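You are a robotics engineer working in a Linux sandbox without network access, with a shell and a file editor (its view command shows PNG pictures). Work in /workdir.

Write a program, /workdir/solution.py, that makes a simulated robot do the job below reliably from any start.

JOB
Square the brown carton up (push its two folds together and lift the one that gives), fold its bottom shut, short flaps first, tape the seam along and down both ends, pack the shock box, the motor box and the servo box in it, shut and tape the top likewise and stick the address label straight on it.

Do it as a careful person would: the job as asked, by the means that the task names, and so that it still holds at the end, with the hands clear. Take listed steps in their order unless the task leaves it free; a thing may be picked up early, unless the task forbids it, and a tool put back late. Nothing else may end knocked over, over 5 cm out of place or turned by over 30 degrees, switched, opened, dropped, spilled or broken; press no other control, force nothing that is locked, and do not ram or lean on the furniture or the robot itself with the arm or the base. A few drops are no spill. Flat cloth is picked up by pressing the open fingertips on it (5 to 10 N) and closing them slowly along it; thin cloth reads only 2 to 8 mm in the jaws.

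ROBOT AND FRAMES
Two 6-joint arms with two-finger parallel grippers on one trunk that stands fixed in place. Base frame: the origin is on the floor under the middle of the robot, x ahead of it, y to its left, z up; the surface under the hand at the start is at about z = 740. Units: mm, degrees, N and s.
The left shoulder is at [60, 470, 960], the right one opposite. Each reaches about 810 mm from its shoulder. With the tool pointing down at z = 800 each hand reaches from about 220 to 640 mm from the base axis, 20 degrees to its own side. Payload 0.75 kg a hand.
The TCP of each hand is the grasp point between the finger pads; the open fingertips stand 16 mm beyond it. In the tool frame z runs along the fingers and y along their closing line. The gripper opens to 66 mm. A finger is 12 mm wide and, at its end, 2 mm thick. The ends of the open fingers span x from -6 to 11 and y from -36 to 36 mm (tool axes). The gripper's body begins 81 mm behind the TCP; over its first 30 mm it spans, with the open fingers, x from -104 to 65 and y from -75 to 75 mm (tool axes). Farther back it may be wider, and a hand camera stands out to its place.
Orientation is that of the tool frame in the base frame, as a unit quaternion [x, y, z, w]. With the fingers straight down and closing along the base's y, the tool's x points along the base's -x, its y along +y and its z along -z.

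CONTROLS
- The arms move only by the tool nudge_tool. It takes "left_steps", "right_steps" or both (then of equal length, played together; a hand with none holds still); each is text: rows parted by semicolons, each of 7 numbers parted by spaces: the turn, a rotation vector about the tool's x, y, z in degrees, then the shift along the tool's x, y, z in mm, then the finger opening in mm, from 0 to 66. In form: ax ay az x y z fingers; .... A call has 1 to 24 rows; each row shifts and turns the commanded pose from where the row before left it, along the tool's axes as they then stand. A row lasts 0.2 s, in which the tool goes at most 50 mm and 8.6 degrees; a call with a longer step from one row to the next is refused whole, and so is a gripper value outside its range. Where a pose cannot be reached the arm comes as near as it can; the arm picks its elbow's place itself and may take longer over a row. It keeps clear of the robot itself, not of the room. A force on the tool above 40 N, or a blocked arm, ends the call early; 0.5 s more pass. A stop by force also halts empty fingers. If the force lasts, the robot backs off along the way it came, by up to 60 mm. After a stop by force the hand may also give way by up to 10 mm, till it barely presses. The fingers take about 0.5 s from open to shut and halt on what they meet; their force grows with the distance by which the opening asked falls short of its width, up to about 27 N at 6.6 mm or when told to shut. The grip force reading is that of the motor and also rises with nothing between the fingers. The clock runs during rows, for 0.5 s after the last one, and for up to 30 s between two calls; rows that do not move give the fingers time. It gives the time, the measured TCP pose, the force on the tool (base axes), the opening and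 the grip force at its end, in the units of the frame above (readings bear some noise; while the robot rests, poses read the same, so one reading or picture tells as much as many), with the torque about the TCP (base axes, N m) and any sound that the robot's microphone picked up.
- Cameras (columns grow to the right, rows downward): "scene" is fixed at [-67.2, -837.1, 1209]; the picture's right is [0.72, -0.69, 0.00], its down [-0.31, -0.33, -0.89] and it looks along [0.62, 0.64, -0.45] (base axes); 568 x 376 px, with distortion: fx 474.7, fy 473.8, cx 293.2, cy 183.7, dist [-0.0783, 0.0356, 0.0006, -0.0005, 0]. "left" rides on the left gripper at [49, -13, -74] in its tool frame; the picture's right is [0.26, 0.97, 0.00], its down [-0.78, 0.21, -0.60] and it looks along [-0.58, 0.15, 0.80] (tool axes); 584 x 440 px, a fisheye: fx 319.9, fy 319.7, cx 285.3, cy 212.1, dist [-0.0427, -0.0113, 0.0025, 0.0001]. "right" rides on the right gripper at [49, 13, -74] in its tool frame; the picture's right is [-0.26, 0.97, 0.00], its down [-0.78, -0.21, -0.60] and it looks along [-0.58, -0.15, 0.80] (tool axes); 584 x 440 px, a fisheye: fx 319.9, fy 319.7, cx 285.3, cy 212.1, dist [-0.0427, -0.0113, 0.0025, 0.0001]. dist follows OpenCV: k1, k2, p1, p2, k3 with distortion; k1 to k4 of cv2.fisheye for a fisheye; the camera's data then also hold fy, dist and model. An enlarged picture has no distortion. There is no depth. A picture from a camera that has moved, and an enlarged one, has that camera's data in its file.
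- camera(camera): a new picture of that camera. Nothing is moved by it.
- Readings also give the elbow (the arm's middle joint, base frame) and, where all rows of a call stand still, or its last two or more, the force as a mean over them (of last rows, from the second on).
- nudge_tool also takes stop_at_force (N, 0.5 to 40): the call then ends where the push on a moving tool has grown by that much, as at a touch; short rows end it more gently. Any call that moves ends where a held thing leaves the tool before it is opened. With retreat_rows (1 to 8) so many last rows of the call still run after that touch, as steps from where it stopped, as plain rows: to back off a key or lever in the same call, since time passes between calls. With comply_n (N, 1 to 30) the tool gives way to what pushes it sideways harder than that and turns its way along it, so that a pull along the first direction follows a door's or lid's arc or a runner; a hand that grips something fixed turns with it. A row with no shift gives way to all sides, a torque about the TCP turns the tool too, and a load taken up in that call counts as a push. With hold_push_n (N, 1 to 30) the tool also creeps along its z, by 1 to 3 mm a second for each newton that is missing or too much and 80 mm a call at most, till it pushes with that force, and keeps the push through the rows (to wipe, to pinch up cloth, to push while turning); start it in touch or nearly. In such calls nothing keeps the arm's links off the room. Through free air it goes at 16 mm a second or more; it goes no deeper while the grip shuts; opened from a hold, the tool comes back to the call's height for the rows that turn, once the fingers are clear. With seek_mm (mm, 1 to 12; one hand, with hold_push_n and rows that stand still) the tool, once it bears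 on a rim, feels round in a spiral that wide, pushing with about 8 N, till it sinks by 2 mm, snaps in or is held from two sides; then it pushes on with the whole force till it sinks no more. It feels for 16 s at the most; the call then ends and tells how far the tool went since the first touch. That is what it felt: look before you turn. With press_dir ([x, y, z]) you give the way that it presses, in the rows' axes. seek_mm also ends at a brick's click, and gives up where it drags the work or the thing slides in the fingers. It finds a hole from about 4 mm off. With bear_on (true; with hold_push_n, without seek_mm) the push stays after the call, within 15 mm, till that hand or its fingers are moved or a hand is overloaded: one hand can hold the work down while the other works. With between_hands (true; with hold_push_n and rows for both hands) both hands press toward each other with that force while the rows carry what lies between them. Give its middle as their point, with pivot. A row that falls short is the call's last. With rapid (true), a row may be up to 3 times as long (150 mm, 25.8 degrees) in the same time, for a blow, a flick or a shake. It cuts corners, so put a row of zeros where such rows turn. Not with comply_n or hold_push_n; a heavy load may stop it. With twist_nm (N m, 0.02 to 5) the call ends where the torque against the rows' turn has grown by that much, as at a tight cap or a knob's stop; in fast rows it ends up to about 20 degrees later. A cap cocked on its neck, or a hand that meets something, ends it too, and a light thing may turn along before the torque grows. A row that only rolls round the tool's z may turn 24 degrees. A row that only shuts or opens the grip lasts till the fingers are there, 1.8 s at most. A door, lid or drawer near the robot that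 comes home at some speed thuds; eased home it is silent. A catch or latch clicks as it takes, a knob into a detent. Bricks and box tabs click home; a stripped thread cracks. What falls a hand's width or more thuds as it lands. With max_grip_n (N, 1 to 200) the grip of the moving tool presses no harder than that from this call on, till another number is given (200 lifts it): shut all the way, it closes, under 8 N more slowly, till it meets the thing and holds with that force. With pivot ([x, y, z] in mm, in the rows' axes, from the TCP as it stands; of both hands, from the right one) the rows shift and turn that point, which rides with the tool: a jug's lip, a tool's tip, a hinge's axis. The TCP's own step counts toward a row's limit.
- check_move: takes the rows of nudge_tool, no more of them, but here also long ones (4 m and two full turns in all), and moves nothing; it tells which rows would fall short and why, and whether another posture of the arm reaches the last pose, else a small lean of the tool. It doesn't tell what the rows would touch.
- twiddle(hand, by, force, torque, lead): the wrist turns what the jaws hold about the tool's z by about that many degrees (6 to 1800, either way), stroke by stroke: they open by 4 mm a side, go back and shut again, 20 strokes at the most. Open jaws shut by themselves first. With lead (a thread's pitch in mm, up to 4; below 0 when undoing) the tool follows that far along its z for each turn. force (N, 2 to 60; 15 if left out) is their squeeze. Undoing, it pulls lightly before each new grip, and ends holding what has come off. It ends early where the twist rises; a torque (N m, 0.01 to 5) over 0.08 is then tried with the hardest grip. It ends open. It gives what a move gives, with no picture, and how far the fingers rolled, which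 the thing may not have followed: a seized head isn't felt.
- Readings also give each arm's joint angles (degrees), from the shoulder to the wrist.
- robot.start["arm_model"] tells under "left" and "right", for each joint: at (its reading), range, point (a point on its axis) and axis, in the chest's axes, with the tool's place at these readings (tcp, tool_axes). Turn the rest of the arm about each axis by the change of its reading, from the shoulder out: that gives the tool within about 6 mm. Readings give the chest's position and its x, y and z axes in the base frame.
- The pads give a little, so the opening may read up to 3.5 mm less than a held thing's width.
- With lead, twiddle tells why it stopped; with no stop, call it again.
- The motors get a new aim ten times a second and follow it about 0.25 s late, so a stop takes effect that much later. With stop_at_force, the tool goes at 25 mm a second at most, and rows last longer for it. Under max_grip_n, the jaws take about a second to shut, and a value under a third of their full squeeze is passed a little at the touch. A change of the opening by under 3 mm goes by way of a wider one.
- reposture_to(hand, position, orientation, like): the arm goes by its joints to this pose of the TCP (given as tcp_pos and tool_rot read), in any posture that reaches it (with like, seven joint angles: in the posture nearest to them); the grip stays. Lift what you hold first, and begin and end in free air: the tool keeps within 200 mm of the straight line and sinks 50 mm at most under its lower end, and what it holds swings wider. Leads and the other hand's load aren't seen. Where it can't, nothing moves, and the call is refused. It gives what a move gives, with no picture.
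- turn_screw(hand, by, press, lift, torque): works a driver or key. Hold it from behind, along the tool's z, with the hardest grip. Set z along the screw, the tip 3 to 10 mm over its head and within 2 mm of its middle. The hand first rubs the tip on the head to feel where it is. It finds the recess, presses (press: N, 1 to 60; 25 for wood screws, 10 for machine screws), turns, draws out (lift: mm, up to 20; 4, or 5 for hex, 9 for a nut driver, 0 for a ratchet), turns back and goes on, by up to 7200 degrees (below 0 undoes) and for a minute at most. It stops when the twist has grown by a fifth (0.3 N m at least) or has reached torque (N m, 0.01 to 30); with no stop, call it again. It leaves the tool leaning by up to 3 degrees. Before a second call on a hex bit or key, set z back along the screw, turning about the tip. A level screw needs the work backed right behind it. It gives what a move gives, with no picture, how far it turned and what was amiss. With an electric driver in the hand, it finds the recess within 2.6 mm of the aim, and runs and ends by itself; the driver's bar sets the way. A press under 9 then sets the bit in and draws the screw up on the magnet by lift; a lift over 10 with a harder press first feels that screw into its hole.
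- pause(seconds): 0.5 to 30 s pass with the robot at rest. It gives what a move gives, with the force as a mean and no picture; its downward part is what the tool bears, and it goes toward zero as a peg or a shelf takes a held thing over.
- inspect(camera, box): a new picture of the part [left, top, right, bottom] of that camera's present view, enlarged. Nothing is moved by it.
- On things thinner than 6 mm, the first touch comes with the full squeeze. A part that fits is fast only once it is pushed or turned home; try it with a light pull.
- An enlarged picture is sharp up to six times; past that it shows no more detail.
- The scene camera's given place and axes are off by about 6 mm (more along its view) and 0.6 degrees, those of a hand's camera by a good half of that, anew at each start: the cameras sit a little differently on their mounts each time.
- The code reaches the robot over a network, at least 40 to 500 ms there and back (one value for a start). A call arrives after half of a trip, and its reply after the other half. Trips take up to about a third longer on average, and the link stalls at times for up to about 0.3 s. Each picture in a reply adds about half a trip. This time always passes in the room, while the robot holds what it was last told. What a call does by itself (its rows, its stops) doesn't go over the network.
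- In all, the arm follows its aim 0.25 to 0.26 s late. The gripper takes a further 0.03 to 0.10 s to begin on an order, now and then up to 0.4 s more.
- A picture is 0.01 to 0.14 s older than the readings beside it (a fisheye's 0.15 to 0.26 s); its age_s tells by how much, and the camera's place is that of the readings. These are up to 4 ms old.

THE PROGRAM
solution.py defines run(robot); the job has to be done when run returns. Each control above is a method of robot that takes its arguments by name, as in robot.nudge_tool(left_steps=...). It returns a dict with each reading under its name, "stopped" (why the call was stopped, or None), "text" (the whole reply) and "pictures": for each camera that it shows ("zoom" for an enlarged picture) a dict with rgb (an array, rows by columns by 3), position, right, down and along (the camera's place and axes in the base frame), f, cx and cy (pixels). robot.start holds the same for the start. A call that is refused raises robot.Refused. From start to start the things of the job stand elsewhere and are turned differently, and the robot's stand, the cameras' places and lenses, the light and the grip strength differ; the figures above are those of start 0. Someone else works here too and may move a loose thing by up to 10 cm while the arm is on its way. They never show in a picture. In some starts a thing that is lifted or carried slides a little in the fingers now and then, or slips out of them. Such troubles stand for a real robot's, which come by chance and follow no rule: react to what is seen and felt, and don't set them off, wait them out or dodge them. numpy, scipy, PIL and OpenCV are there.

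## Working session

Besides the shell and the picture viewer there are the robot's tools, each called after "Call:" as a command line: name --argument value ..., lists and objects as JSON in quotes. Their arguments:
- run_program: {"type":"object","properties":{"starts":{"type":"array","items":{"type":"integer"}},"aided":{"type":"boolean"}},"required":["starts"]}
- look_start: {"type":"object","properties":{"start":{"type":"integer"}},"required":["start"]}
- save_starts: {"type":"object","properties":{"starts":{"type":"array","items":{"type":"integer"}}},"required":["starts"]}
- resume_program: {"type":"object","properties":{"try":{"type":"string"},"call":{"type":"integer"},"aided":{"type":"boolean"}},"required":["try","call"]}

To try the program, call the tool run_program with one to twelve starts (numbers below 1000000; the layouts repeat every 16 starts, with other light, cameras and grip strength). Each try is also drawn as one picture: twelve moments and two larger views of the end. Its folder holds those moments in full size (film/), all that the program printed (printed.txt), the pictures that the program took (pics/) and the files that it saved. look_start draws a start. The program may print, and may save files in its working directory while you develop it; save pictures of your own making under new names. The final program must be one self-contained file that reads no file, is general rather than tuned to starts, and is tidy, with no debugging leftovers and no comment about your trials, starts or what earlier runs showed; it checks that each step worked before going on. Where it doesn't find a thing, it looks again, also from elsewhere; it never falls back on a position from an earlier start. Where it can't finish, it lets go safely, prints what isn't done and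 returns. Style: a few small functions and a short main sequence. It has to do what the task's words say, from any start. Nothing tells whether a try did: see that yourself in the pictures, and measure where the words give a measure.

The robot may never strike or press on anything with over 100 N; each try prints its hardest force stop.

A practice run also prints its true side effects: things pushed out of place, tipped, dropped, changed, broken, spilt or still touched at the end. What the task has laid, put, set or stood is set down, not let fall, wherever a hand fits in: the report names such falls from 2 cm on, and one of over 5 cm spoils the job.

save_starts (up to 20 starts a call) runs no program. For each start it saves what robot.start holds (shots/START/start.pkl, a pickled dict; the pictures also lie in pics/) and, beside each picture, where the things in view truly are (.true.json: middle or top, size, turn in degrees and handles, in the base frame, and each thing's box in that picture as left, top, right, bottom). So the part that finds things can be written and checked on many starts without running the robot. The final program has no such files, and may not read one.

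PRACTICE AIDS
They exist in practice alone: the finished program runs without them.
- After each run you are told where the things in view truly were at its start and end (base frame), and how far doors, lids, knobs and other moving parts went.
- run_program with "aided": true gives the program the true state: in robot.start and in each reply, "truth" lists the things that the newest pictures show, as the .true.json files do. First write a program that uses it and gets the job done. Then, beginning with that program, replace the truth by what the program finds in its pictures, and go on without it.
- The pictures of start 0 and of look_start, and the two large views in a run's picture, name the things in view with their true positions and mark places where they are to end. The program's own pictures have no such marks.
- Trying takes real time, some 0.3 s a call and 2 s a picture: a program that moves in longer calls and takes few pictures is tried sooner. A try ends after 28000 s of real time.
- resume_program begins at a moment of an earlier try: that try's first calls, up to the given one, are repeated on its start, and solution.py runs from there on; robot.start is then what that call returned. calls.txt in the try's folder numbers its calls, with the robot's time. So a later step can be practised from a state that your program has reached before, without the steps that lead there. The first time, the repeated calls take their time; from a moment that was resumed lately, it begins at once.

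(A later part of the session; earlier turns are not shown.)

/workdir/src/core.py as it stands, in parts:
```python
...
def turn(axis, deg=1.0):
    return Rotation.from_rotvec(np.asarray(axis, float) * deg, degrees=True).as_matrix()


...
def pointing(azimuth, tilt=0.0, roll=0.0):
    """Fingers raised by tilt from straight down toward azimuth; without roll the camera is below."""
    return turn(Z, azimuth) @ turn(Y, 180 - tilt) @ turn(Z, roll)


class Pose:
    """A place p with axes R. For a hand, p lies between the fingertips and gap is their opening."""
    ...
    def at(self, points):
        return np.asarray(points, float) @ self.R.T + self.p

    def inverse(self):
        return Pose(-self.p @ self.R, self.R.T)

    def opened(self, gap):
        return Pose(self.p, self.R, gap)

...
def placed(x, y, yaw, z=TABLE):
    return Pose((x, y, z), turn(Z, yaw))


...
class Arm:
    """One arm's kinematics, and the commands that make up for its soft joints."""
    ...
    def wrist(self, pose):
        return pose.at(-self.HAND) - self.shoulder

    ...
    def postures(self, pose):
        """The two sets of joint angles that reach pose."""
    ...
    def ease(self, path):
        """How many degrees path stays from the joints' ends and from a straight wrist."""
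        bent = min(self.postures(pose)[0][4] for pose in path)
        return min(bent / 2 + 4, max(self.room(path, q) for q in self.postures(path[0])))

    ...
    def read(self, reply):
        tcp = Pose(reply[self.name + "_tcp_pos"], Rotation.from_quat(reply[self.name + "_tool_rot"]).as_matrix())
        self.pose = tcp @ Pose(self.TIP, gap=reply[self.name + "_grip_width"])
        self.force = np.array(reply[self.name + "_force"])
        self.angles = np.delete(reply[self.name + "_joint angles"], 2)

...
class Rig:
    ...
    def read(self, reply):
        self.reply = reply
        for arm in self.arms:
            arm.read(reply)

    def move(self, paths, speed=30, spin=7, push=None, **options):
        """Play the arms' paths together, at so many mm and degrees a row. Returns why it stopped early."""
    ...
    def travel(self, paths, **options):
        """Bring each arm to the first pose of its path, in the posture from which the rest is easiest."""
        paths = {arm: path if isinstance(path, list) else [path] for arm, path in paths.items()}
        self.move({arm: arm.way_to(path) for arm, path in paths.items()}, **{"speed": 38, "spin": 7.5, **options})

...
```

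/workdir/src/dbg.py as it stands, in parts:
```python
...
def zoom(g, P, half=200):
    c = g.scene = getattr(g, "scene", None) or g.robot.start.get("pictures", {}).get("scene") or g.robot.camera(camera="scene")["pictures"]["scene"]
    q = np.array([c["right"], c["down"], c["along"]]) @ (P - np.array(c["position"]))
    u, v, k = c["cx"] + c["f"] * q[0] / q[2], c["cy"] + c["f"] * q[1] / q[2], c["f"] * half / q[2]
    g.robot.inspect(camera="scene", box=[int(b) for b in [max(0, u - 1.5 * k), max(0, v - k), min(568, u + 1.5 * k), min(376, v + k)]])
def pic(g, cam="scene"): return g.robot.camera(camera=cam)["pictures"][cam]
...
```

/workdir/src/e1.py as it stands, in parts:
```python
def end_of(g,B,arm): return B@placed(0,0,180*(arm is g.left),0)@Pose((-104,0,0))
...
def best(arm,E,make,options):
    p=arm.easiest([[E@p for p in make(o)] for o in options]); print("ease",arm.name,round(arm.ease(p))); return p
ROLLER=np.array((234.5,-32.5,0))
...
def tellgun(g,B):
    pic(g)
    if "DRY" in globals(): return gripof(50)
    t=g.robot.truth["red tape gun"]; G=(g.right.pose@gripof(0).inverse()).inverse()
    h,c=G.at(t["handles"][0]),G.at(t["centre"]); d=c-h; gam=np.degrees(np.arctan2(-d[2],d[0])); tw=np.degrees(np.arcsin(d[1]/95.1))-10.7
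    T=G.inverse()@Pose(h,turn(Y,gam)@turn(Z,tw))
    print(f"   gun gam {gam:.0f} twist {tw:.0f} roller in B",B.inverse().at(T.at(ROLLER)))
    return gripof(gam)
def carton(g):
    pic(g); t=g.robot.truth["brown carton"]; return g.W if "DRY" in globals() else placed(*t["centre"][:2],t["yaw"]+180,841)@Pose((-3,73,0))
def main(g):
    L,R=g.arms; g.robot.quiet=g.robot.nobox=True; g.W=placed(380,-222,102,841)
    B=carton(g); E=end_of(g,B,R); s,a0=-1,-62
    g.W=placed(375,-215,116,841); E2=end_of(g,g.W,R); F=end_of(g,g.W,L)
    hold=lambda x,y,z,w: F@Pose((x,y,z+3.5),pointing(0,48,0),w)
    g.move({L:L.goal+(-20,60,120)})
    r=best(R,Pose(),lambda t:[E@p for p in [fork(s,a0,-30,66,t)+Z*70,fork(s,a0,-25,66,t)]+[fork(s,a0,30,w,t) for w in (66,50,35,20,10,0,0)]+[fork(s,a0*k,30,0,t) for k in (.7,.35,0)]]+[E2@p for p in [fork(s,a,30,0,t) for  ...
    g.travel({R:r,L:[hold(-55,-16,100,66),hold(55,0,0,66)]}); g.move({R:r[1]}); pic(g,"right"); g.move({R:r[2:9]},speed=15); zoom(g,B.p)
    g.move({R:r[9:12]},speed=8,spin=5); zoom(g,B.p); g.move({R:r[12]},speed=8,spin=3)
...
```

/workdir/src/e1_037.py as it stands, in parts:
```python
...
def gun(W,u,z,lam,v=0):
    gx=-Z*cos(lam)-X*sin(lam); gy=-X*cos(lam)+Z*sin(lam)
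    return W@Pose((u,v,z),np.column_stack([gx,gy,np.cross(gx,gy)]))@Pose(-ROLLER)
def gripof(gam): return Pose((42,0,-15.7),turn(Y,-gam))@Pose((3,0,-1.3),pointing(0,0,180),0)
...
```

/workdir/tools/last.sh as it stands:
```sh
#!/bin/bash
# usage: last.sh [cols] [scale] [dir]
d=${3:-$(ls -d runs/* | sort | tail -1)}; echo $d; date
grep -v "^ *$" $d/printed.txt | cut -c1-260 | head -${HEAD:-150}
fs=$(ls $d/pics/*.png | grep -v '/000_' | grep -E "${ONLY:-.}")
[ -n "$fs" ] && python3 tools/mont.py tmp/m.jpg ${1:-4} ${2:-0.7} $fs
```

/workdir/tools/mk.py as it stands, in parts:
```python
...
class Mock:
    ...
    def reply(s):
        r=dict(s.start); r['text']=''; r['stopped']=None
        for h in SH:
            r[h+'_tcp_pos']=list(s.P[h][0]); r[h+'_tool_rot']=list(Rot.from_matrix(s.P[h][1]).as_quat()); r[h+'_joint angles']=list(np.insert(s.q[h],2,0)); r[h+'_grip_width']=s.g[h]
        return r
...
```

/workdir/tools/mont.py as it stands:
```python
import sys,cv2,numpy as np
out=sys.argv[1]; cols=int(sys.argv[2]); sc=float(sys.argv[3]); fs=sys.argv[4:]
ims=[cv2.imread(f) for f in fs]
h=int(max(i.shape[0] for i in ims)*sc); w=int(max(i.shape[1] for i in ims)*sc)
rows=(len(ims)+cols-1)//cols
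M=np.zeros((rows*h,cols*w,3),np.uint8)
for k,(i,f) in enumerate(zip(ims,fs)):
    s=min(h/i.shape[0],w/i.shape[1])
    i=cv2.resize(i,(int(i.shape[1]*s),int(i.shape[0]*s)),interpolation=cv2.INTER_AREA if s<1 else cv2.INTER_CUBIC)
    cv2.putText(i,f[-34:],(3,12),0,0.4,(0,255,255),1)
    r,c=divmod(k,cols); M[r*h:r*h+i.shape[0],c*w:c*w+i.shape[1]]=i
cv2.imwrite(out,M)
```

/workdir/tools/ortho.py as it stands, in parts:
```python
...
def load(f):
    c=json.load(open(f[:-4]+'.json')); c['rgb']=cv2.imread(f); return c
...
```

View /workdir/tmp/m.jpg

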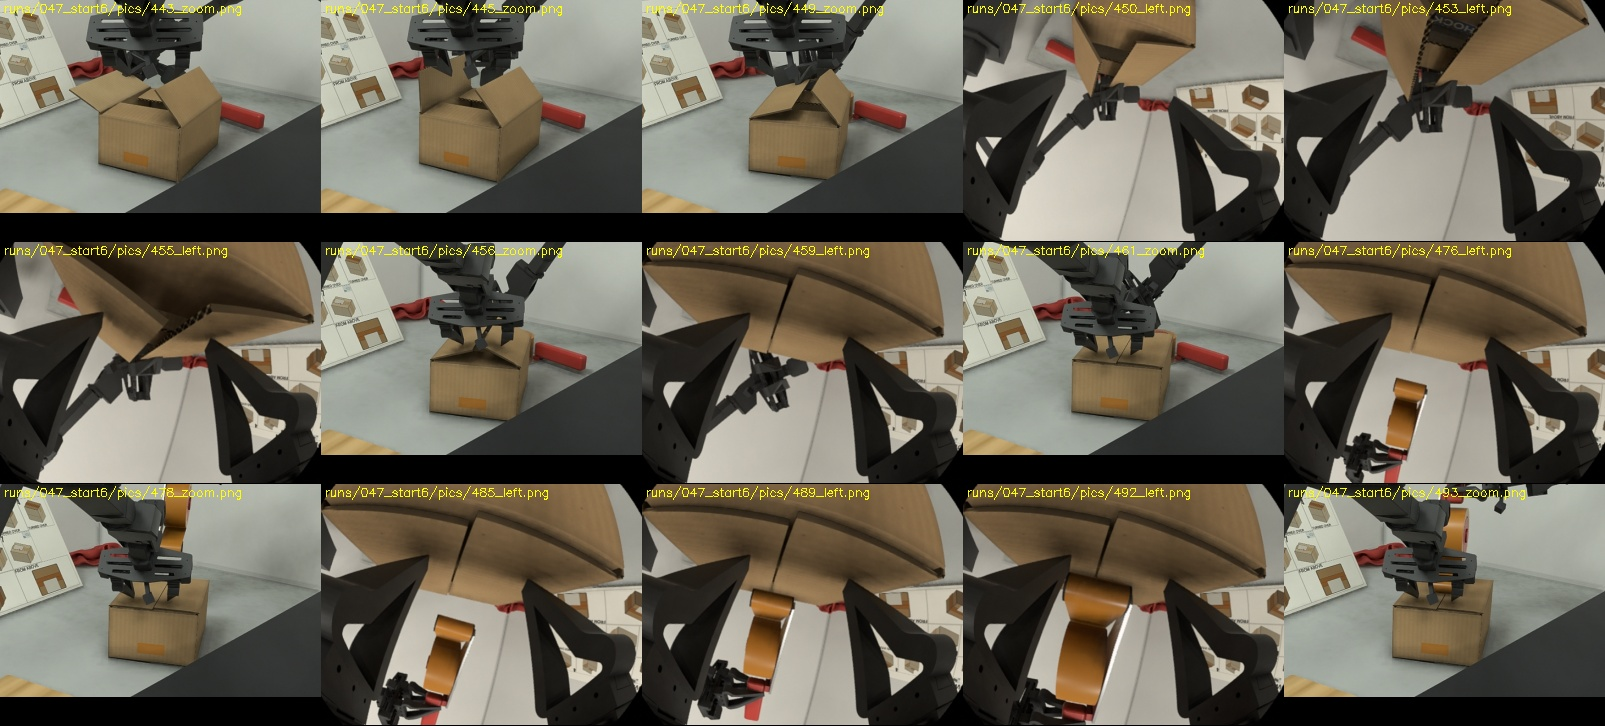

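```bash
cd /workdir && grep -h "out of reach" runs/047_start6/printed.txt | cut -c80-300; cat > tmp/gam.py <<'EOF'
import sys; sys.path[:0]=['src']
from core import *
L,R=Arm("left",-1),Arm("right",1)
exec(open('src/e1_037.py').read().split('def tellgun')[0])
for z in (919,848):
 for yaw in (108,116):
  for y in (-200,-240,-290):
    B=placed(380,y,yaw,z); o=[]
    for gam in (10,20,30,40,50,60,70):
        P=[gun(B,*p)@gripof(gam) for p in ((-150,40,-12),(-150,-50,-12),(-95,12,-20),(5,12,-15),(60,12,5),(95,12,25),(128,10,50),(116,-15,53),(116,-60,53),(125,-60,25))]
        o.append((round(R.ease(P[:7])),round(R.ease(P))))
    print(z,yaw,y,o)
B=placed(380,-220,116,848)
for gam in (10,35):
  for p in ((-150,-50,-12),(-95,12,-20),(5,12,-15),(60,12,5),(95,12,25),(116,-60,53)):
    H=gun(B,*p)@gripof(gam); print(gam,p,R.postures(H)[0].round(),(R.wrist(H)+R.shoulder).round())
EOF
python3 tmp/gam.py
```

```text
t hand out of reach, approached as far as the arm can: row 3 (row 3: joint 4 at its end (1 is at the shoulder); short by 9.0 mm and 1.0 degrees)
919 108 -200 [(15, 15), (10, 10), (14, 14), (-18, -18), (-18, -18), (-18, -18), (-18, -18)]
919 108 -240 [(11, 11), (7, 7), (15, 15), (21, 21), (-9, -9), (-18, -18), (-18, -18)]
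919 108 -290 [(10, 10), (11, 11), (18, 18), (25, 25), (23, 23), (7, 7), (-18, -18)]
919 116 -200 [(10, 10), (7, 7), (15, 15), (22, 22), (-8, -8), (-18, -18), (-18, -18)]
919 116 -240 [(11, 11), (11, 11), (17, 17), (24, 24), (23, 23), (-2, -2), (-18, -18)]
919 116 -290 [(16, 16), (17, 17), (21, 21), (27, 27), (29, 29), (19, 19), (7, 7)]
848 108 -200 [(19, 19), (12, 12), (8, 8), (10, 10), (-18, -18), (-18, -18), (-18, -18)]
848 108 -240 [(19, 19), (9, 9), (8, 8), (15, 15), (14, 14), (-18, -18), (-18, -18)]
848 108 -290 [(18, 18), (12, 12), (13, 13), (19, 19), (25, 25), (19, 19), (3, 3)]
848 116 -200 [(19, 19), (10, 10), (9, 9), (16, 16), (15, 15), (-18, -18), (-18, -18)]
848 116 -240 [(19, 19), (12, 12), (13, 13), (18, 18), (25, 25), (18, 18), (-15, -15)]
848 116 -290 [(20, 20), (15, 15), (16, 16), (21, 21), (27, 27), (27, 27), (16, 16)]
10 (-150, -50, -12) [ -10.    2.  142.  131.   53. -141.] [ 305. -512. 1016.]
10 (-95, 12, -20) [  -5.   -9.  141.  128.   44. -123.] [ 294. -489. 1065.]
10 (5, 12, -15) [  26.  -17.  146.  174.   30. -160.] [ 242. -383. 1074.]
10 (60, 12, 5) [  59.  -12.  137. -121.   40.  130.] [ 183. -263. 1092.]
10 (95, 12, 25) [  77.    3.  123. -104.   57.  102.] [ 133. -160. 1082.]
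10 (116, -60, 53) [  87.   34.  104. -102.   72.   86.] [ 81. -54. 952.]
35 (-150, -50, -12) [ -9.  -4. 127.  76.  35. -86.] [ 344. -513. 1100.]
35 (-95, 12, -20) [ -6. -10. 124.  67.  41. -65.] [ 338. -500. 1145.]
35 (5, 12, -15) [ 20. -19. 130.  44.  19. -34.] [ 283. -387. 1156.]
35 (60, 12, 5) [ 56. -13. 121. -53.  35.  62.] [ 212. -241. 1177.]
35 (95, 12, 25) [ 76.   5. 103. -64.  61.  65.] [ 149. -111. 1160.]
35 (116, -60, 53) [ 87.  39.  81. -72.  80.  61.] [  83.   23. 1004.]
```

View /workdir/runs/047_start6/film.png

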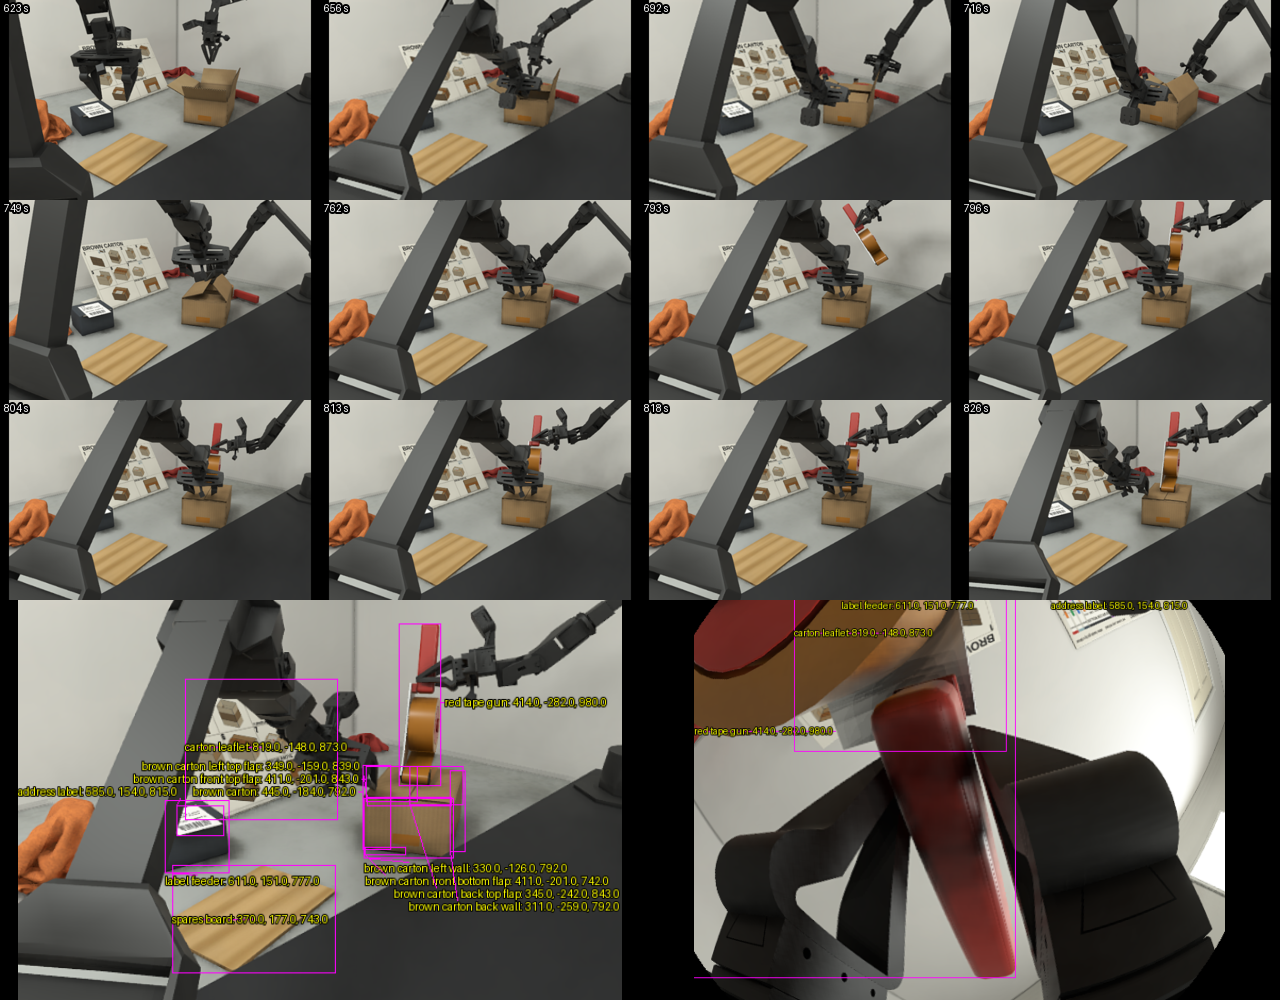

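```bash
cd /workdir && python3 - <<'EOF'
s=open('src/e1_047.py').read()
head=s[:s.index('def main')]
open('src/e1.py','w').write(head+'''def until(g,arm,poses,sound,push):
    for k,p in enumerate(poses):
        g.move({arm:p},speed=5,spin=3,push={arm:push})
        if sound in g.reply["text"]: break
    return k
def main(g):
    L,R=g.arms; g.robot.quiet=g.robot.nobox=True; g.W=placed(378,-221,117,841)
    B=carton(g); F=end_of(g,B,L); B=B+Z*5
    grip=gripof(11); P=lambda *a:[gun(B,*p)@grip for p in a]; R.point=grip.inverse().at(ROLLER)
    g.travel({R:P((-200,90,-12),(-150,-60,-12),(-95,12,-20),(5,12,-15),(60,12,5),(95,12,25),(117,-70,52))},speed=25,spin=6,push={R:Z*4})
    g.move({R:P((-150,40,-12))},push={R:Z*4}); grip=tellgun(g,B) if "DRY" not in globals() else grip; pic(g,"left"); pic(g,"right")
    g.move({R:P((-150,-60,-12))},speed=12,push={R:Z*4}); tellgun(g,B)
    u=-135+4*until(g,R,P(*[(u,-60,-12) for u in range(-135,-90,4)]),"rip",Z*4); print("touch",u); tellgun(g,B)
    g.move({R:P((u+3,-58,-12),(u+3,-5,-12),(u+3,20,-14))},speed=5,push={R:B.R@(1,0,6)}); tellgun(g,B); pic(g,"left")
    g.move({R:P((u+17,20,-16))},speed=4,push={R:B.R@(0,0,5)}); tellgun(g,B)
    g.move({R:P((u+20,12,-16),(-75,12,-16))},speed=4,push={R:B.R@(0,0,-2)}); tellgun(g,B); pic(g,"left")
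    g.move({R:P((5,12,-15))},speed=6,push={R:B.R@(1,0,-2)}); tellgun(g,B); pic(g,"left"); zoom(g,B.p)
    H=F@Pose((32,58,9),pointing(-22,50,0))@Pose((0,33,0),gap=66)
    g.move({L:[L.goal+Z*22,H+Z*22]},speed=10); g.move({L:H},speed=8,push={L:-Z*12}); pic(g,"left")
    g.move({R:P((60,12,5))},speed=6,spin=4,push={R:B.R@(0,0,-2)}); tellgun(g,B); pic(g,"left")
    g.move({R:P((95,12,25))},speed=6,spin=4,push={R:B.R@(0,0,-2)}); tellgun(g,B); pic(g,"left")
    g.move({R:P((112,15,38),(136,12,50),(136,-28,55))},speed=4,spin=4,push={R:Z*4}); tellgun(g,B); zoom(g,B.p); pic(g,"left")
    u=132-4*until(g,R,P(*[(u,-28,55) for u in range(132,92,-4)]),"rip",Z*4); print("touch",u); tellgun(g,B)
    g.move({R:P((u-3,-30,55),(u-3,-72,55))},speed=4,push={R:B.R@(-1,0,3)}); tellgun(g,B); zoom(g,B.p)
    print("cut",until(g,R,P(*[(u-3,-72,lam) for lam in (45,38,31,24,17,10)]),"snap",B.R@(-1,0,3))); tellgun(g,B)
    g.move({R:R.goal+B.R@(40,0,5)},speed=6,push={R:Z*4}); tellgun(g,B); zoom(g,B.at((105,0,-30)),100)
    g.move({R:P((170,50,25),(0,60,0),(-180,80,-10))},speed=20,push={R:Z*4})
    G=placed(340,-477,-4,769)@gripof(0)@Pose(R=turn(Z,6),gap=0)
    g.travel({R:[G+Z*230,G]},speed=25,spin=6,push={R:Z*4}); tellgun(g,B)
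    g.move({R:[G+Z*170]},speed=20,push={R:Z*4}); g.move({R:[G+Z*10,G]},speed=10); g.grip(R,55); g.move({R:G.opened(55)+Z*200}); pic(g,"right"); R.point=np.zeros(3)
    g.move({L:[L.goal+Z*35,L.goal+(-40,120,120)]},speed=15); zoom(g,B.p,120)
    g.travel({R:B@Pose((0,-40,150),pointing(-90,15),66)}); pic(g,"right")
    t=g.robot.truth["address label"]; A=placed(*t["centre"][:2],t["yaw"]+90,815)
    l=best(L,A,lambda ro:[Pose((x,0,z),pointing(0,77,ro),w) for x,z,w in ((-100,100,40),(-85,0,40),(-43,0,40),(-43,0,20),(-43,0,0),(-43,0,0),(-40,30,0),(-30,70,0),(-30,130,0))],(90,-90))
    g.travel({L:l}); g.robot.quiet=False; pic(g,"left"); g.move({L:l[1]}); pic(g,"left"); g.move({L:l[2]},speed=8); pic(g,"left"); g.move({L:l[3:6]}); pic(g,"left"); zoom(g,A.p,120)
    for p in l[6:]: g.move({L:p},speed=6); zoom(g,A.p+Z*40,120)
    pic(g,"left")
''')
EOF
python3 tools/mk.py e1.py runs/047_start6:402
```

```text
call 497 left/finger/address label=2 left/finger/label feeder=8 l[  47   45  105   50  -56 -112]
ease left 24
```

Call:
resume_program --try "runs/047_start6" --call 402 --aided true

```text
start 6: the program ran to its end; ended at 797 s after 3 calls; force stops 0; side effects: parcel back top is still touched; parcel front top is still touched; picture: runs/048_start6/film.png
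truly, at the start (base frame, mm): brown carton middle [503.0, -113.0, 742.0], turned -97.0 degrees; shock box middle [409.0, 196.0, 758.0], turned -77.0 degrees; brown carton inside top [459.0, -108.0, 818.0], turned -97.0 degrees; motor box middle [344.0, 120.0, 767.0], turned -77.0 degrees; servo box middle [319.0, 233.0, 762.0], turned -77.0 degrees; address label middle [585.0, 154.0, 815.0], turned -96.0 degrees; spares board middle [370.0, 177.0, 743.0], turned -77.0 degrees; brown carton left bottom flap middle [423.0, -73.0, 748.0], turned to 0.0 degrees (shut 90.0, open 0.0); brown carton front bottom flap middle [415.0, -103.0, 742.0], turned to 0.0 degrees (shut 90.0, open 0.0); brown carton back bottom flap middle [398.0, -252.0, 751.0], turned to 0.0 degrees (shut 90.0, open 0.0); brown carton left wall middle [507.0, -83.0, 748.0], turned to 2.0 degrees (shut 90.0, open 0.0); label feeder middle [611.0, 151.0, 777.0], turned -96.0 degrees; brown carton right bottom flap middle [398.0, -282.0, 744.0], turned to -0.0 degrees (shut 90.0, open 0.0); brown carton back wall middle [486.0, -262.0, 751.0], turned to 178.0 degrees (shut 90.0, open 0.0); brown carton left top flap middle [591.0, -93.0, 748.0], turned to 0.0 degrees (shut 90.0, open 0.0); brown carton front top flap middle [592.0, -124.0, 742.0], turned to 0.0 degrees (shut 90.0, open 0.0)
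truly, at the end (base frame, mm): brown carton middle [445.0, -184.0, 792.0], turned -63.0 degrees; address label middle [585.0, 154.0, 815.0], turned -96.0 degrees; brown carton left top flap middle [348.0, -160.0, 840.0], turned to 89.4 degrees (shut 90.0, open 0.0); brown carton front top flap middle [412.0, -201.0, 851.0], turned to 77.5 degrees (shut 90.0, open 0.0); brown carton back top flap middle [345.0, -242.0, 848.0], turned to 82.7 degrees (shut 90.0, open 0.0); brown carton left wall middle [330.0, -126.0, 792.0], turned to 87.4 degrees (shut 90.0, open 0.0); brown carton right top flap middle [408.0, -283.0, 838.0], turned to 91.7 degrees (shut 90.0, open 0.0); brown carton back wall middle [311.0, -259.0, 792.0], turned to 92.6 degrees (shut 90.0, open 0.0); brown carton front bottom flap middle [411.0, -201.0, 742.0], turned to 90.0 degrees (shut 90.0, open 0.0); brown carton right wall middle [427.0, -317.0, 792.0], turned to 87.4 degrees (shut 90.0, open 0.0); red tape gun middle [429.0, -484.0, 769.0], turned -14.0 degrees; spares board middle [370.0, 177.0, 743.0], turned -77.0 degrees; label feeder middle [611.0, 151.0, 777.0], turned -96.0 degrees; carton leaflet middle [819.0, -148.0, 873.0], turned -83.0 degrees
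truly, parts that move: brown carton left bottom flap turns from 90 (shut) to 0 (open) degrees: 0 at the start, 0 to 0 on the way, 0 at the end; brown carton front bottom flap turns from 90 (shut) to 0 (open) degrees: 0 at the start, 0 to 90 on the way, 90 at the end; brown carton back bottom flap turns from 90 (shut) to 0 (open) degrees: 0 at the start, 0 to 0 on the way, 0 at the end; brown carton left wall turns from 90 (shut) to 0 (open) degrees: 2 at the start, 2 to 87.5 on the way, 87.4 at the end; brown carton right bottom flap turns from 90 (shut) to 0 (open) degrees: -0 at the start, -0 to -0 on the way, -0 at the end; brown carton back wall turns from 90 (shut) to 0 (open) degrees: 178 at the start, 92.5 to 178 on the way, 92.6 at the end; brown carton left top flap turns from 90 (shut) to 0 (open) degrees: 0 at the start, 0 to 90 on the way, 89.4 at the end; brown carton front top flap turns from 90 (shut) to 0 (open) degrees: 0 at the start, -65 to 90.3 on the way, 77.5 at the end
```

```bash
cd /workdir && cp src/e1.py src/e1_048.py; ONLY="zoom|left|right" tools/last.sh 6 0.5 | cut -c1-150 | grep -v "T: gun"
```

```text
runs/048_start6
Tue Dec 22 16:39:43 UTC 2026
404   T: label[585 154 815]y-96.0t0 carton[ 445 -184  792]y-63.0t90 btf=83 bw=93 fbf=90 ftf=78 ltf=89 lw=87 rtf=92 rw=87 leaflet[ 819 -148  873]y-83.0
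405 main r [542 -540 935] e[ 8.  -67.6 -193.2] r[-16 27 -22] F[2 0 -1] g0.0 right hand out of reach, approached as far as the arm can: row 9 (row 9: t
FAILED a hand cannot reach its place
```

View /workdir/tmp/m.jpg

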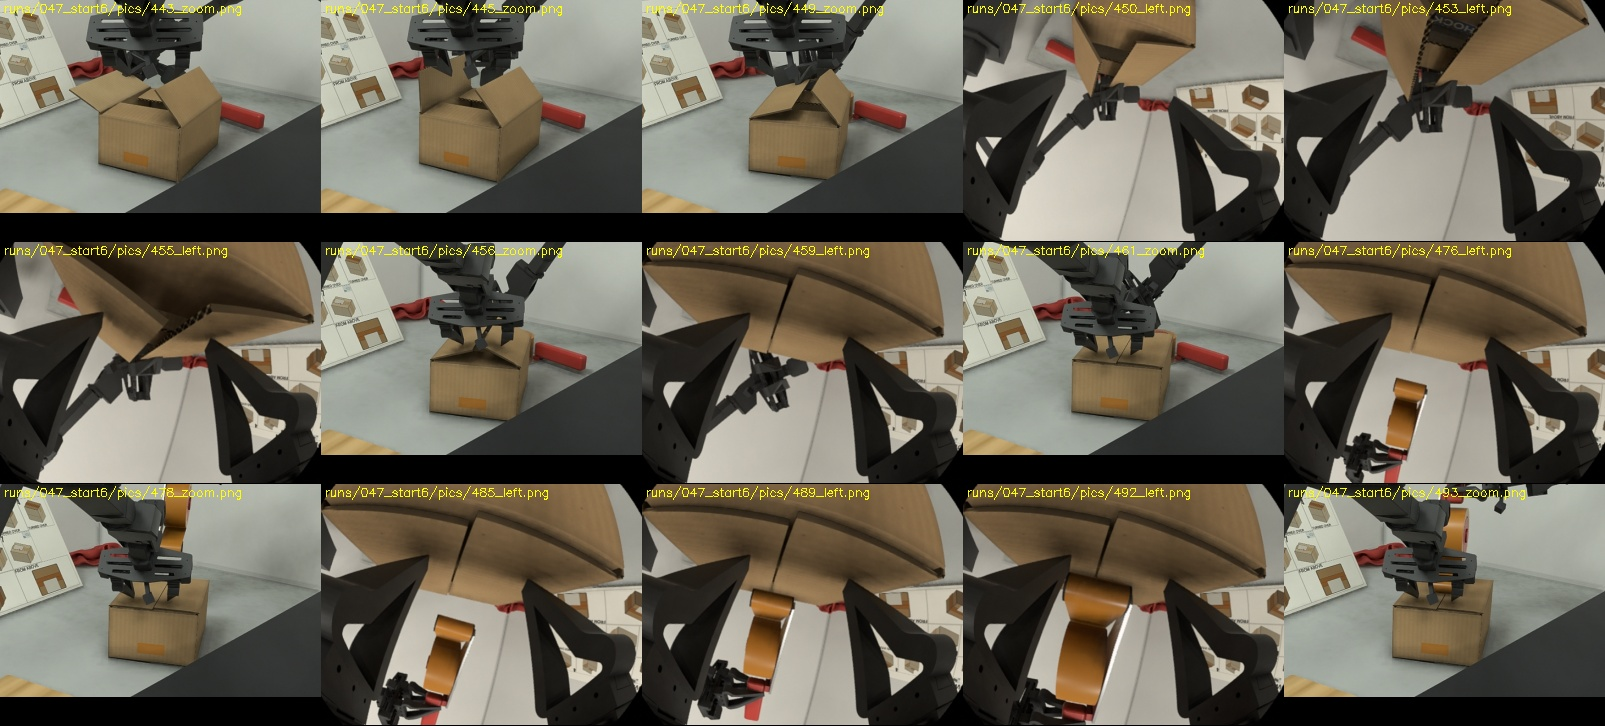

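```bash
cd /workdir && grep -h "out of reach" runs/048_start6/printed.txt | cut -c80-400; sed -n '384,406p' runs/047_start6/calls.txt | tr '\n' ';'; echo; sed -n '384,406p' runs/048_start6/calls.txt | tr '\n' ';'; ls runs/048_start6/pics | grep png | tr '\n' ' '; python3 -c "
import pickle
for r in ('047','048'):
  for e in pickle.load(open(f'runs/{r}_start6/log.pkl','rb')):
    if (r=='048' or 396<=e[0]<=403) and 'right_tcp_pos' in e[3]: print(r,e[0],e[1],e[3]['right_tcp_pos'],e[3]['right_grip_width'],e[3]['right_joint angles'],e[3]['left_tcp_pos'],e[3]['left_force'])"
```

```text
ht hand out of reach, approached as far as the arm can: row 9 (row 9: the arm can't take that pose from this posture; short by 5.0 mm and 1.0 degre
384 754.6 s camera;385 755.1 s inspect;386 758.5 s nudge_tool;387 759.9 s nudge_tool;388 760.3 s camera;389 760.7 s camera;390 761.2 s inspect;391 761.7 s camera;392 763.5 s nudge_tool;393 769.2 s nudge_tool;394 774.1 s nudge_tool;395 774.5 s camera;396 777.9 s nudge_tool;397 779.3 s nudge_tool;398 781.8 s nudge_tool;399 784.2 s nudge_tool;400 789.9 s nudge_tool;401 792.7 s nudge_tool;402 793.0 s camera;403 795.2 s nudge_tool;404 795.6 s camera;405 796.0 s camera;406 796.5 s camera;
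384 754.6 s camera;385 755.1 s inspect;386 758.5 s nudge_tool;387 759.9 s nudge_tool;388 760.3 s camera;389 760.7 s camera;390 761.2 s inspect;391 761.7 s camera;392 763.5 s nudge_tool;393 769.2 s nudge_tool;394 774.1 s nudge_tool;395 774.5 s camera;396 777.9 s nudge_tool;397 779.3 s nudge_tool;398 781.8 s nudge_tool;399 782.8 s nudge_tool;400 788.5 s nudge_tool;401 791.4 s nudge_tool;402 791.7 s camera;403 793.1 s pause;404 793.5 s camera;405 796.4 s nudge_tool;477_scene.png 479_scene.png 047 396 nudge_tool [390.7, -478.6, 768.4] 55.5 [-1.3, 21.3, 0.0, 125.1, -0.6, 33.5, -164.3] [356.7, -160.0, 862.6] [-0.1, 0.1, 19.5]
047 397 nudge_tool [390.8, -478.5, 767.4] 22.6 [-1.3, 21.4, 0.0, 125.3, -0.6, 32.9, -165.2] [356.6, -160.0, 862.5] [0.4, -0.8, 19.8]
047 398 nudge_tool [385.0, -478.7, 842.9] 21.5 [-1.3, 9.4, 0.0, 123.3, -0.4, 48.2, -164.6] [356.5, -160.1, 862.6] [0.8, 0.5, 20.1]
047 399 nudge_tool [386.5, -478.9, 992.4] 21.5 [-1.3, -4.0, 0.0, 107.7, -0.3, 77.2, -164.6] [356.5, -160.1, 862.6] [0.2, 0.9, 19.3]
047 400 nudge_tool [470.2, -429.8, 1058.2] 21.5 [-5.8, -5.6, 0.0, 103.4, 28.1, 60.6, -81.0] [356.5, -160.4, 862.5] [-0.5, -0.4, 18.9]
047 401 nudge_tool [494.3, -423.7, 1082.3] 21.5 [-7.8, -5.8, 0.0, 104.1, 40.3, 54.0, -45.3] [356.5, -160.4, 862.5] [0.2, 0.1, 19.3]
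047 403 nudge_tool [484.8, -413.5, 1074.0] 21.5 [-9.1, -10.5, 0.0, 133.4, 115.8, 43.3, -117.3] [356.4, -160.4, 862.5] [0.0, 0.9, 20.3]
048 1 pause [493.4, -422.8, 932.4] 0.0 [-7.8, 5.2, 0.0, 122.3, 64.7, 35.7, -78.4] [358.1, -162.5, 869.4] [1.9, -2.3, 4.6]
048 405 nudge_tool [531.0, -538.7, 947.3] 0.0 [-10.2, 4.4, 0.0, 124.1, 105.0, 4.6, -111.6] [358.2, -162.4, 870.1] [2.0, -2.3, 4.4]
```

View /workdir/runs/048_start6/film.png

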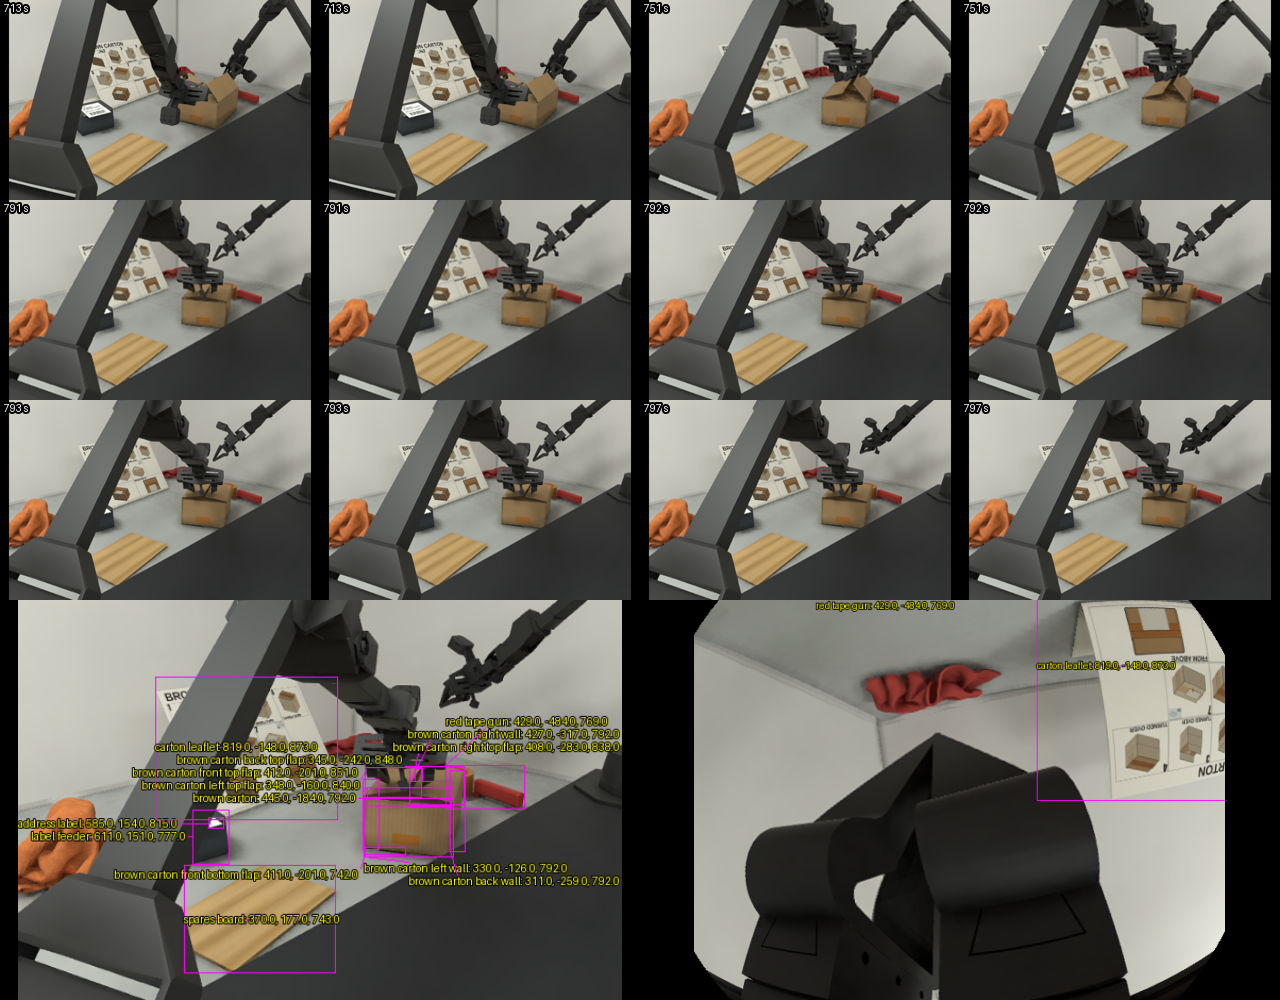

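```bash
cd /workdir && python3 tools/mk.py e1.py runs/047_start6:401; grep -h "left the tool" runs/044_start6/printed.txt | cut -c60-300; grep -h "blocked" runs/045_start6/printed.txt | cut -c60-300
```

```text
call 481 right/finger/red tape gun=-11 r[  -2   20  127    0   32 -172]
call 496 left/finger/address label=2 left/finger/label feeder=8 l[  47   45  105   50  -56 -112]
ease left 24
2] g0.2 stopped in row 10 (left hand): the held thing left the tool; the commanded pose is now the measured one
-6 1] g0.0 stopped in row 17 (right hand): the arm was blocked (hand on something outside); the commanded pose is now the measured one
```

Call:
resume_program --try "runs/047_start6" --call 401 --aided true

```text
start 6: the program ran to its end; ended at 940 s after 86 calls; force stops 0; side effects: parcel label is still touched; picture: runs/049_start6/film.png
truly, at the start (base frame, mm): brown carton middle [503.0, -113.0, 742.0], turned -97.0 degrees; shock box middle [409.0, 196.0, 758.0], turned -77.0 degrees; brown carton inside top [459.0, -108.0, 818.0], turned -97.0 degrees; motor box middle [344.0, 120.0, 767.0], turned -77.0 degrees; servo box middle [319.0, 233.0, 762.0], turned -77.0 degrees; address label middle [585.0, 154.0, 815.0], turned -96.0 degrees; spares board middle [370.0, 177.0, 743.0], turned -77.0 degrees; brown carton left bottom flap middle [423.0, -73.0, 748.0], turned to 0.0 degrees (shut 90.0, open 0.0); brown carton front bottom flap middle [415.0, -103.0, 742.0], turned to 0.0 degrees (shut 90.0, open 0.0); brown carton back bottom flap middle [398.0, -252.0, 751.0], turned to 0.0 degrees (shut 90.0, open 0.0); brown carton left wall middle [507.0, -83.0, 748.0], turned to 2.0 degrees (shut 90.0, open 0.0); label feeder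 middle [611.0, 151.0, 777.0], turned -96.0 degrees; brown carton right bottom flap middle [398.0, -282.0, 744.0], turned to -0.0 degrees (shut 90.0, open 0.0); brown carton back wall middle [486.0, -262.0, 751.0], turned to 178.0 degrees (shut 90.0, open 0.0); brown carton left top flap middle [591.0, -93.0, 748.0], turned to 0.0 degrees (shut 90.0, open 0.0); brown carton front top flap middle [592.0, -124.0, 742.0], turned to 0.0 degrees (shut 90.0, open 0.0)
truly, at the end (base frame, mm): brown carton middle [462.0, -97.0, 792.0], turned -99.0 degrees; motor box middle [389.0, -96.0, 765.0], turned 172.0 degrees; servo box middle [400.0, -25.0, 763.0], turned 171.0 degrees; address label middle [591.0, 152.0, 919.0], turned -96.0 degrees; label feeder middle [611.0, 151.0, 777.0], turned -96.0 degrees; brown carton front top flap middle [435.0, -93.0, 870.0], turned to 45.6 degrees (shut 90.0, open 0.0); brown carton right top flap middle [373.0, -156.0, 837.0], turned to 93.4 degrees (shut 90.0, open 0.0); brown carton back top flap middle [339.0, -84.0, 866.0], turned to 53.0 degrees (shut 90.0, open 0.0); brown carton right wall middle [368.0, -193.0, 792.0], turned to 87.4 degrees (shut 90.0, open 0.0); brown carton left wall middle [403.0, 18.0, 792.0], turned to 87.4 degrees (shut 90.0, open 0.0); brown carton left top flap middle [398.0, -20.0, 840.0], turned to 88.8 degrees (shut 90.0, open 0.0); spares board middle [370.0, 177.0, 743.0], turned -77.0 degrees; orange t-shirt middle [670.0, 334.0, 775.0], its own corners (two of the hem, then the upper outer ends) [[675.0, 415.0, 742.0], [693.0, 339.0, 741.0], [572.0, 318.0, 741.0], [743.0, 395.0, 743.0]], the middle of its top edge [618.0, 242.0, 742.0], 17% lying open; brown carton back wall middle [309.0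, -79.0, 792.0], turned to 92.6 degrees (shut 90.0, open 0.0); brown carton left bottom flap middle [398.0, -20.0, 745.0], turned to 89.7 degrees (shut 90.0, open 0.0); red tape gun middle [451.0, -462.0, 769.0], turned -11.0 degrees
truly, parts that move: brown carton left bottom flap turns from 90 (shut) to 0 (open) degrees: 0 at the start, 0 to 89.7 on the way, 89.7 at the end; brown carton front bottom flap turns from 90 (shut) to 0 (open) degrees: 0 at the start, 0 to 90.1 on the way, 90 at the end; brown carton back bottom flap turns from 90 (shut) to 0 (open) degrees: 0 at the start, 0 to 90.1 on the way, 90 at the end; brown carton left wall turns from 90 (shut) to 0 (open) degrees: 2 at the start, 2 to 87.5 on the way, 87.4 at the end; brown carton right bottom flap turns from 90 (shut) to 0 (open) degrees: -0 at the start, -0 to 89.7 on the way, 89.7 at the end; brown carton back wall turns from 90 (shut) to 0 (open) degrees: 178 at the start, 92.5 to 178 on the way, 92.6 at the end; brown carton left top flap turns from 90 (shut) to 0 (open) degrees: 0 at the start, 0 to 90 on the way, 88.8 at the end; brown carton front top flap turns from 90 (shut) to 0 (open) degrees: 0 at the start, -65 to 90.3 on the way, 45.6 at the end
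```

```bash
cd /workdir && rm -f tmp/m.jpg; ONLY="zoom|left|right" tools/last.sh 6 0.5 | cut -c1-230 | grep -v "T: gun"
```

```text
runs/049_start6
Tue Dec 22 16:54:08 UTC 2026
403   T: label[585 154 815]y-96.0t0 carton[ 445 -184  792]y-63.0t90 btf=90 bw=93 fbf=90 ftf=90 ltf=90 lw=87 rtf=92 rw=87 feeder[611 151 777]y-96.0t0 gun[ 469 -443 1039]y-171.0t54 board[370 177 743]y-77.0t0
   gun gam 9 twist -1 roller in B [-145.7    2.6   42.2]
411   T: leaflet[ 819 -148  873]y-83.0t0 gun[ 488 -420  914]y120.0t89
   gun gam 9 twist -1 roller in B [-143.6   -3.6  -56.4]
touch -135
   gun gam 9 twist -1 roller in B [-128.3   -1.8  -58.9]
   gun gam 8 twist -1 roller in B [-117.4   -1.6   25.2]
   gun gam 9 twist -1 roller in B [-112.9   -4.6   23.6]
419 main r [475 -371 1030] e[6.6 -17.1 -0.9] r[-5 -2 -2] F[8 -7 1] g22.1 heard: rip
   gun gam 8 twist 2 roller in B [-117.3    1.9    1.9]
421   T: bw=92
422 main r [438 -295 1020] e[7.4 -15.4 -12.9] r[-9 -3 -1] F[8 -6 -7] g28.7 heard: rip
423   T: carton[ 440 -179  792]y-65.0t90 lw=88 rw=88 gun[ 435 -330  975]y-81.0t84
   gun gam 7 twist 21 roller in B [-111.4   12.7  -19.2]
426   T: bbf=90 lbf=90
427 main l [425 -128 873] e[-7.7 -1.7 1. ] r[0 0 0] F[-7 6 2] g65.9 heard: rip
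429   T: carton[464 -97 792]y-97.0t90 btf=56 ftf=54 in[388 -88 748] ltf=89 lw=87 rbf=90 rw=87 gun[ 412 -289  961]y130.0t87
431   T: bw=93 gun[ 374 -219  988]y-92.0t81
   gun gam 3 twist 6 roller in B [15.3 26.8 -6.3]
434   T: rtf=94 gun[ 346 -149  996]y-76.0t84
   gun gam 5 twist 8 roller in B [34.9 18.5  8. ]
438   T: btf=57 gun[266 -26 934]y-82.0t81
   gun gam -6 twist -2 roller in B [143.9  52.8 -31.8]
touch 132
   gun gam -6 twist -3 roller in B [140.2  51.8 -34.7]
444   T: carton[464 -98 792]y-97.0t90 gun[268 -33 888]y-83.0t80
   gun gam -7 twist -3 roller in B [137.3  55.7 -77.8]
cut 5
   gun gam -23 twist -2 roller in B [146.5 104.7 -47.4]
   gun gam -17 twist -2 roller in B [186.   86.8 -53.6]
   gun gam 57 twist -1 roller in B [-331.6   31.2  -12.9]
466   T: rtf=93
468   T: carton[462 -97 792]y-99.0t90 btf=53 ftf=46 gun[ 451 -462  769]y-11.0t0
ease left 24
474 main l [500 163 815] e[-0.5 0.5 0.5] r[0 0 0] F[-1 2 2] g39.9
476 main l [542 161 815] e[-0.5 2.3 0.2] r[0 0 0] F[-3 2 2] g39.9
478 main l [543 159 821] e[0.7 0.4 6.4] r[1 -1 0] F[-11  6 12] g0.2
479   T: label[585 153 819]y-96.0t0
481 main l [544 160 842] e[-1.7 1.9 -2.8] r[0 0 0] F[2 -4 -6] g0.5
482   T: label[585 155 830]y-96.0t16
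483 main l [553 159 883] e[-2.  1.8 -2.4] r[0 0 0] F[0 -2 -5] g0.5
484   T: label[590 153 860]y-96.0t30
485 main l [554 159 942] e[-1.  1.9 -3.2] r[0 1 0] F[0 0 -3] g0.5
486   T: label[590 152 919]y-96.0t30
487   T: label[591 152 919]y-96.0t30
```

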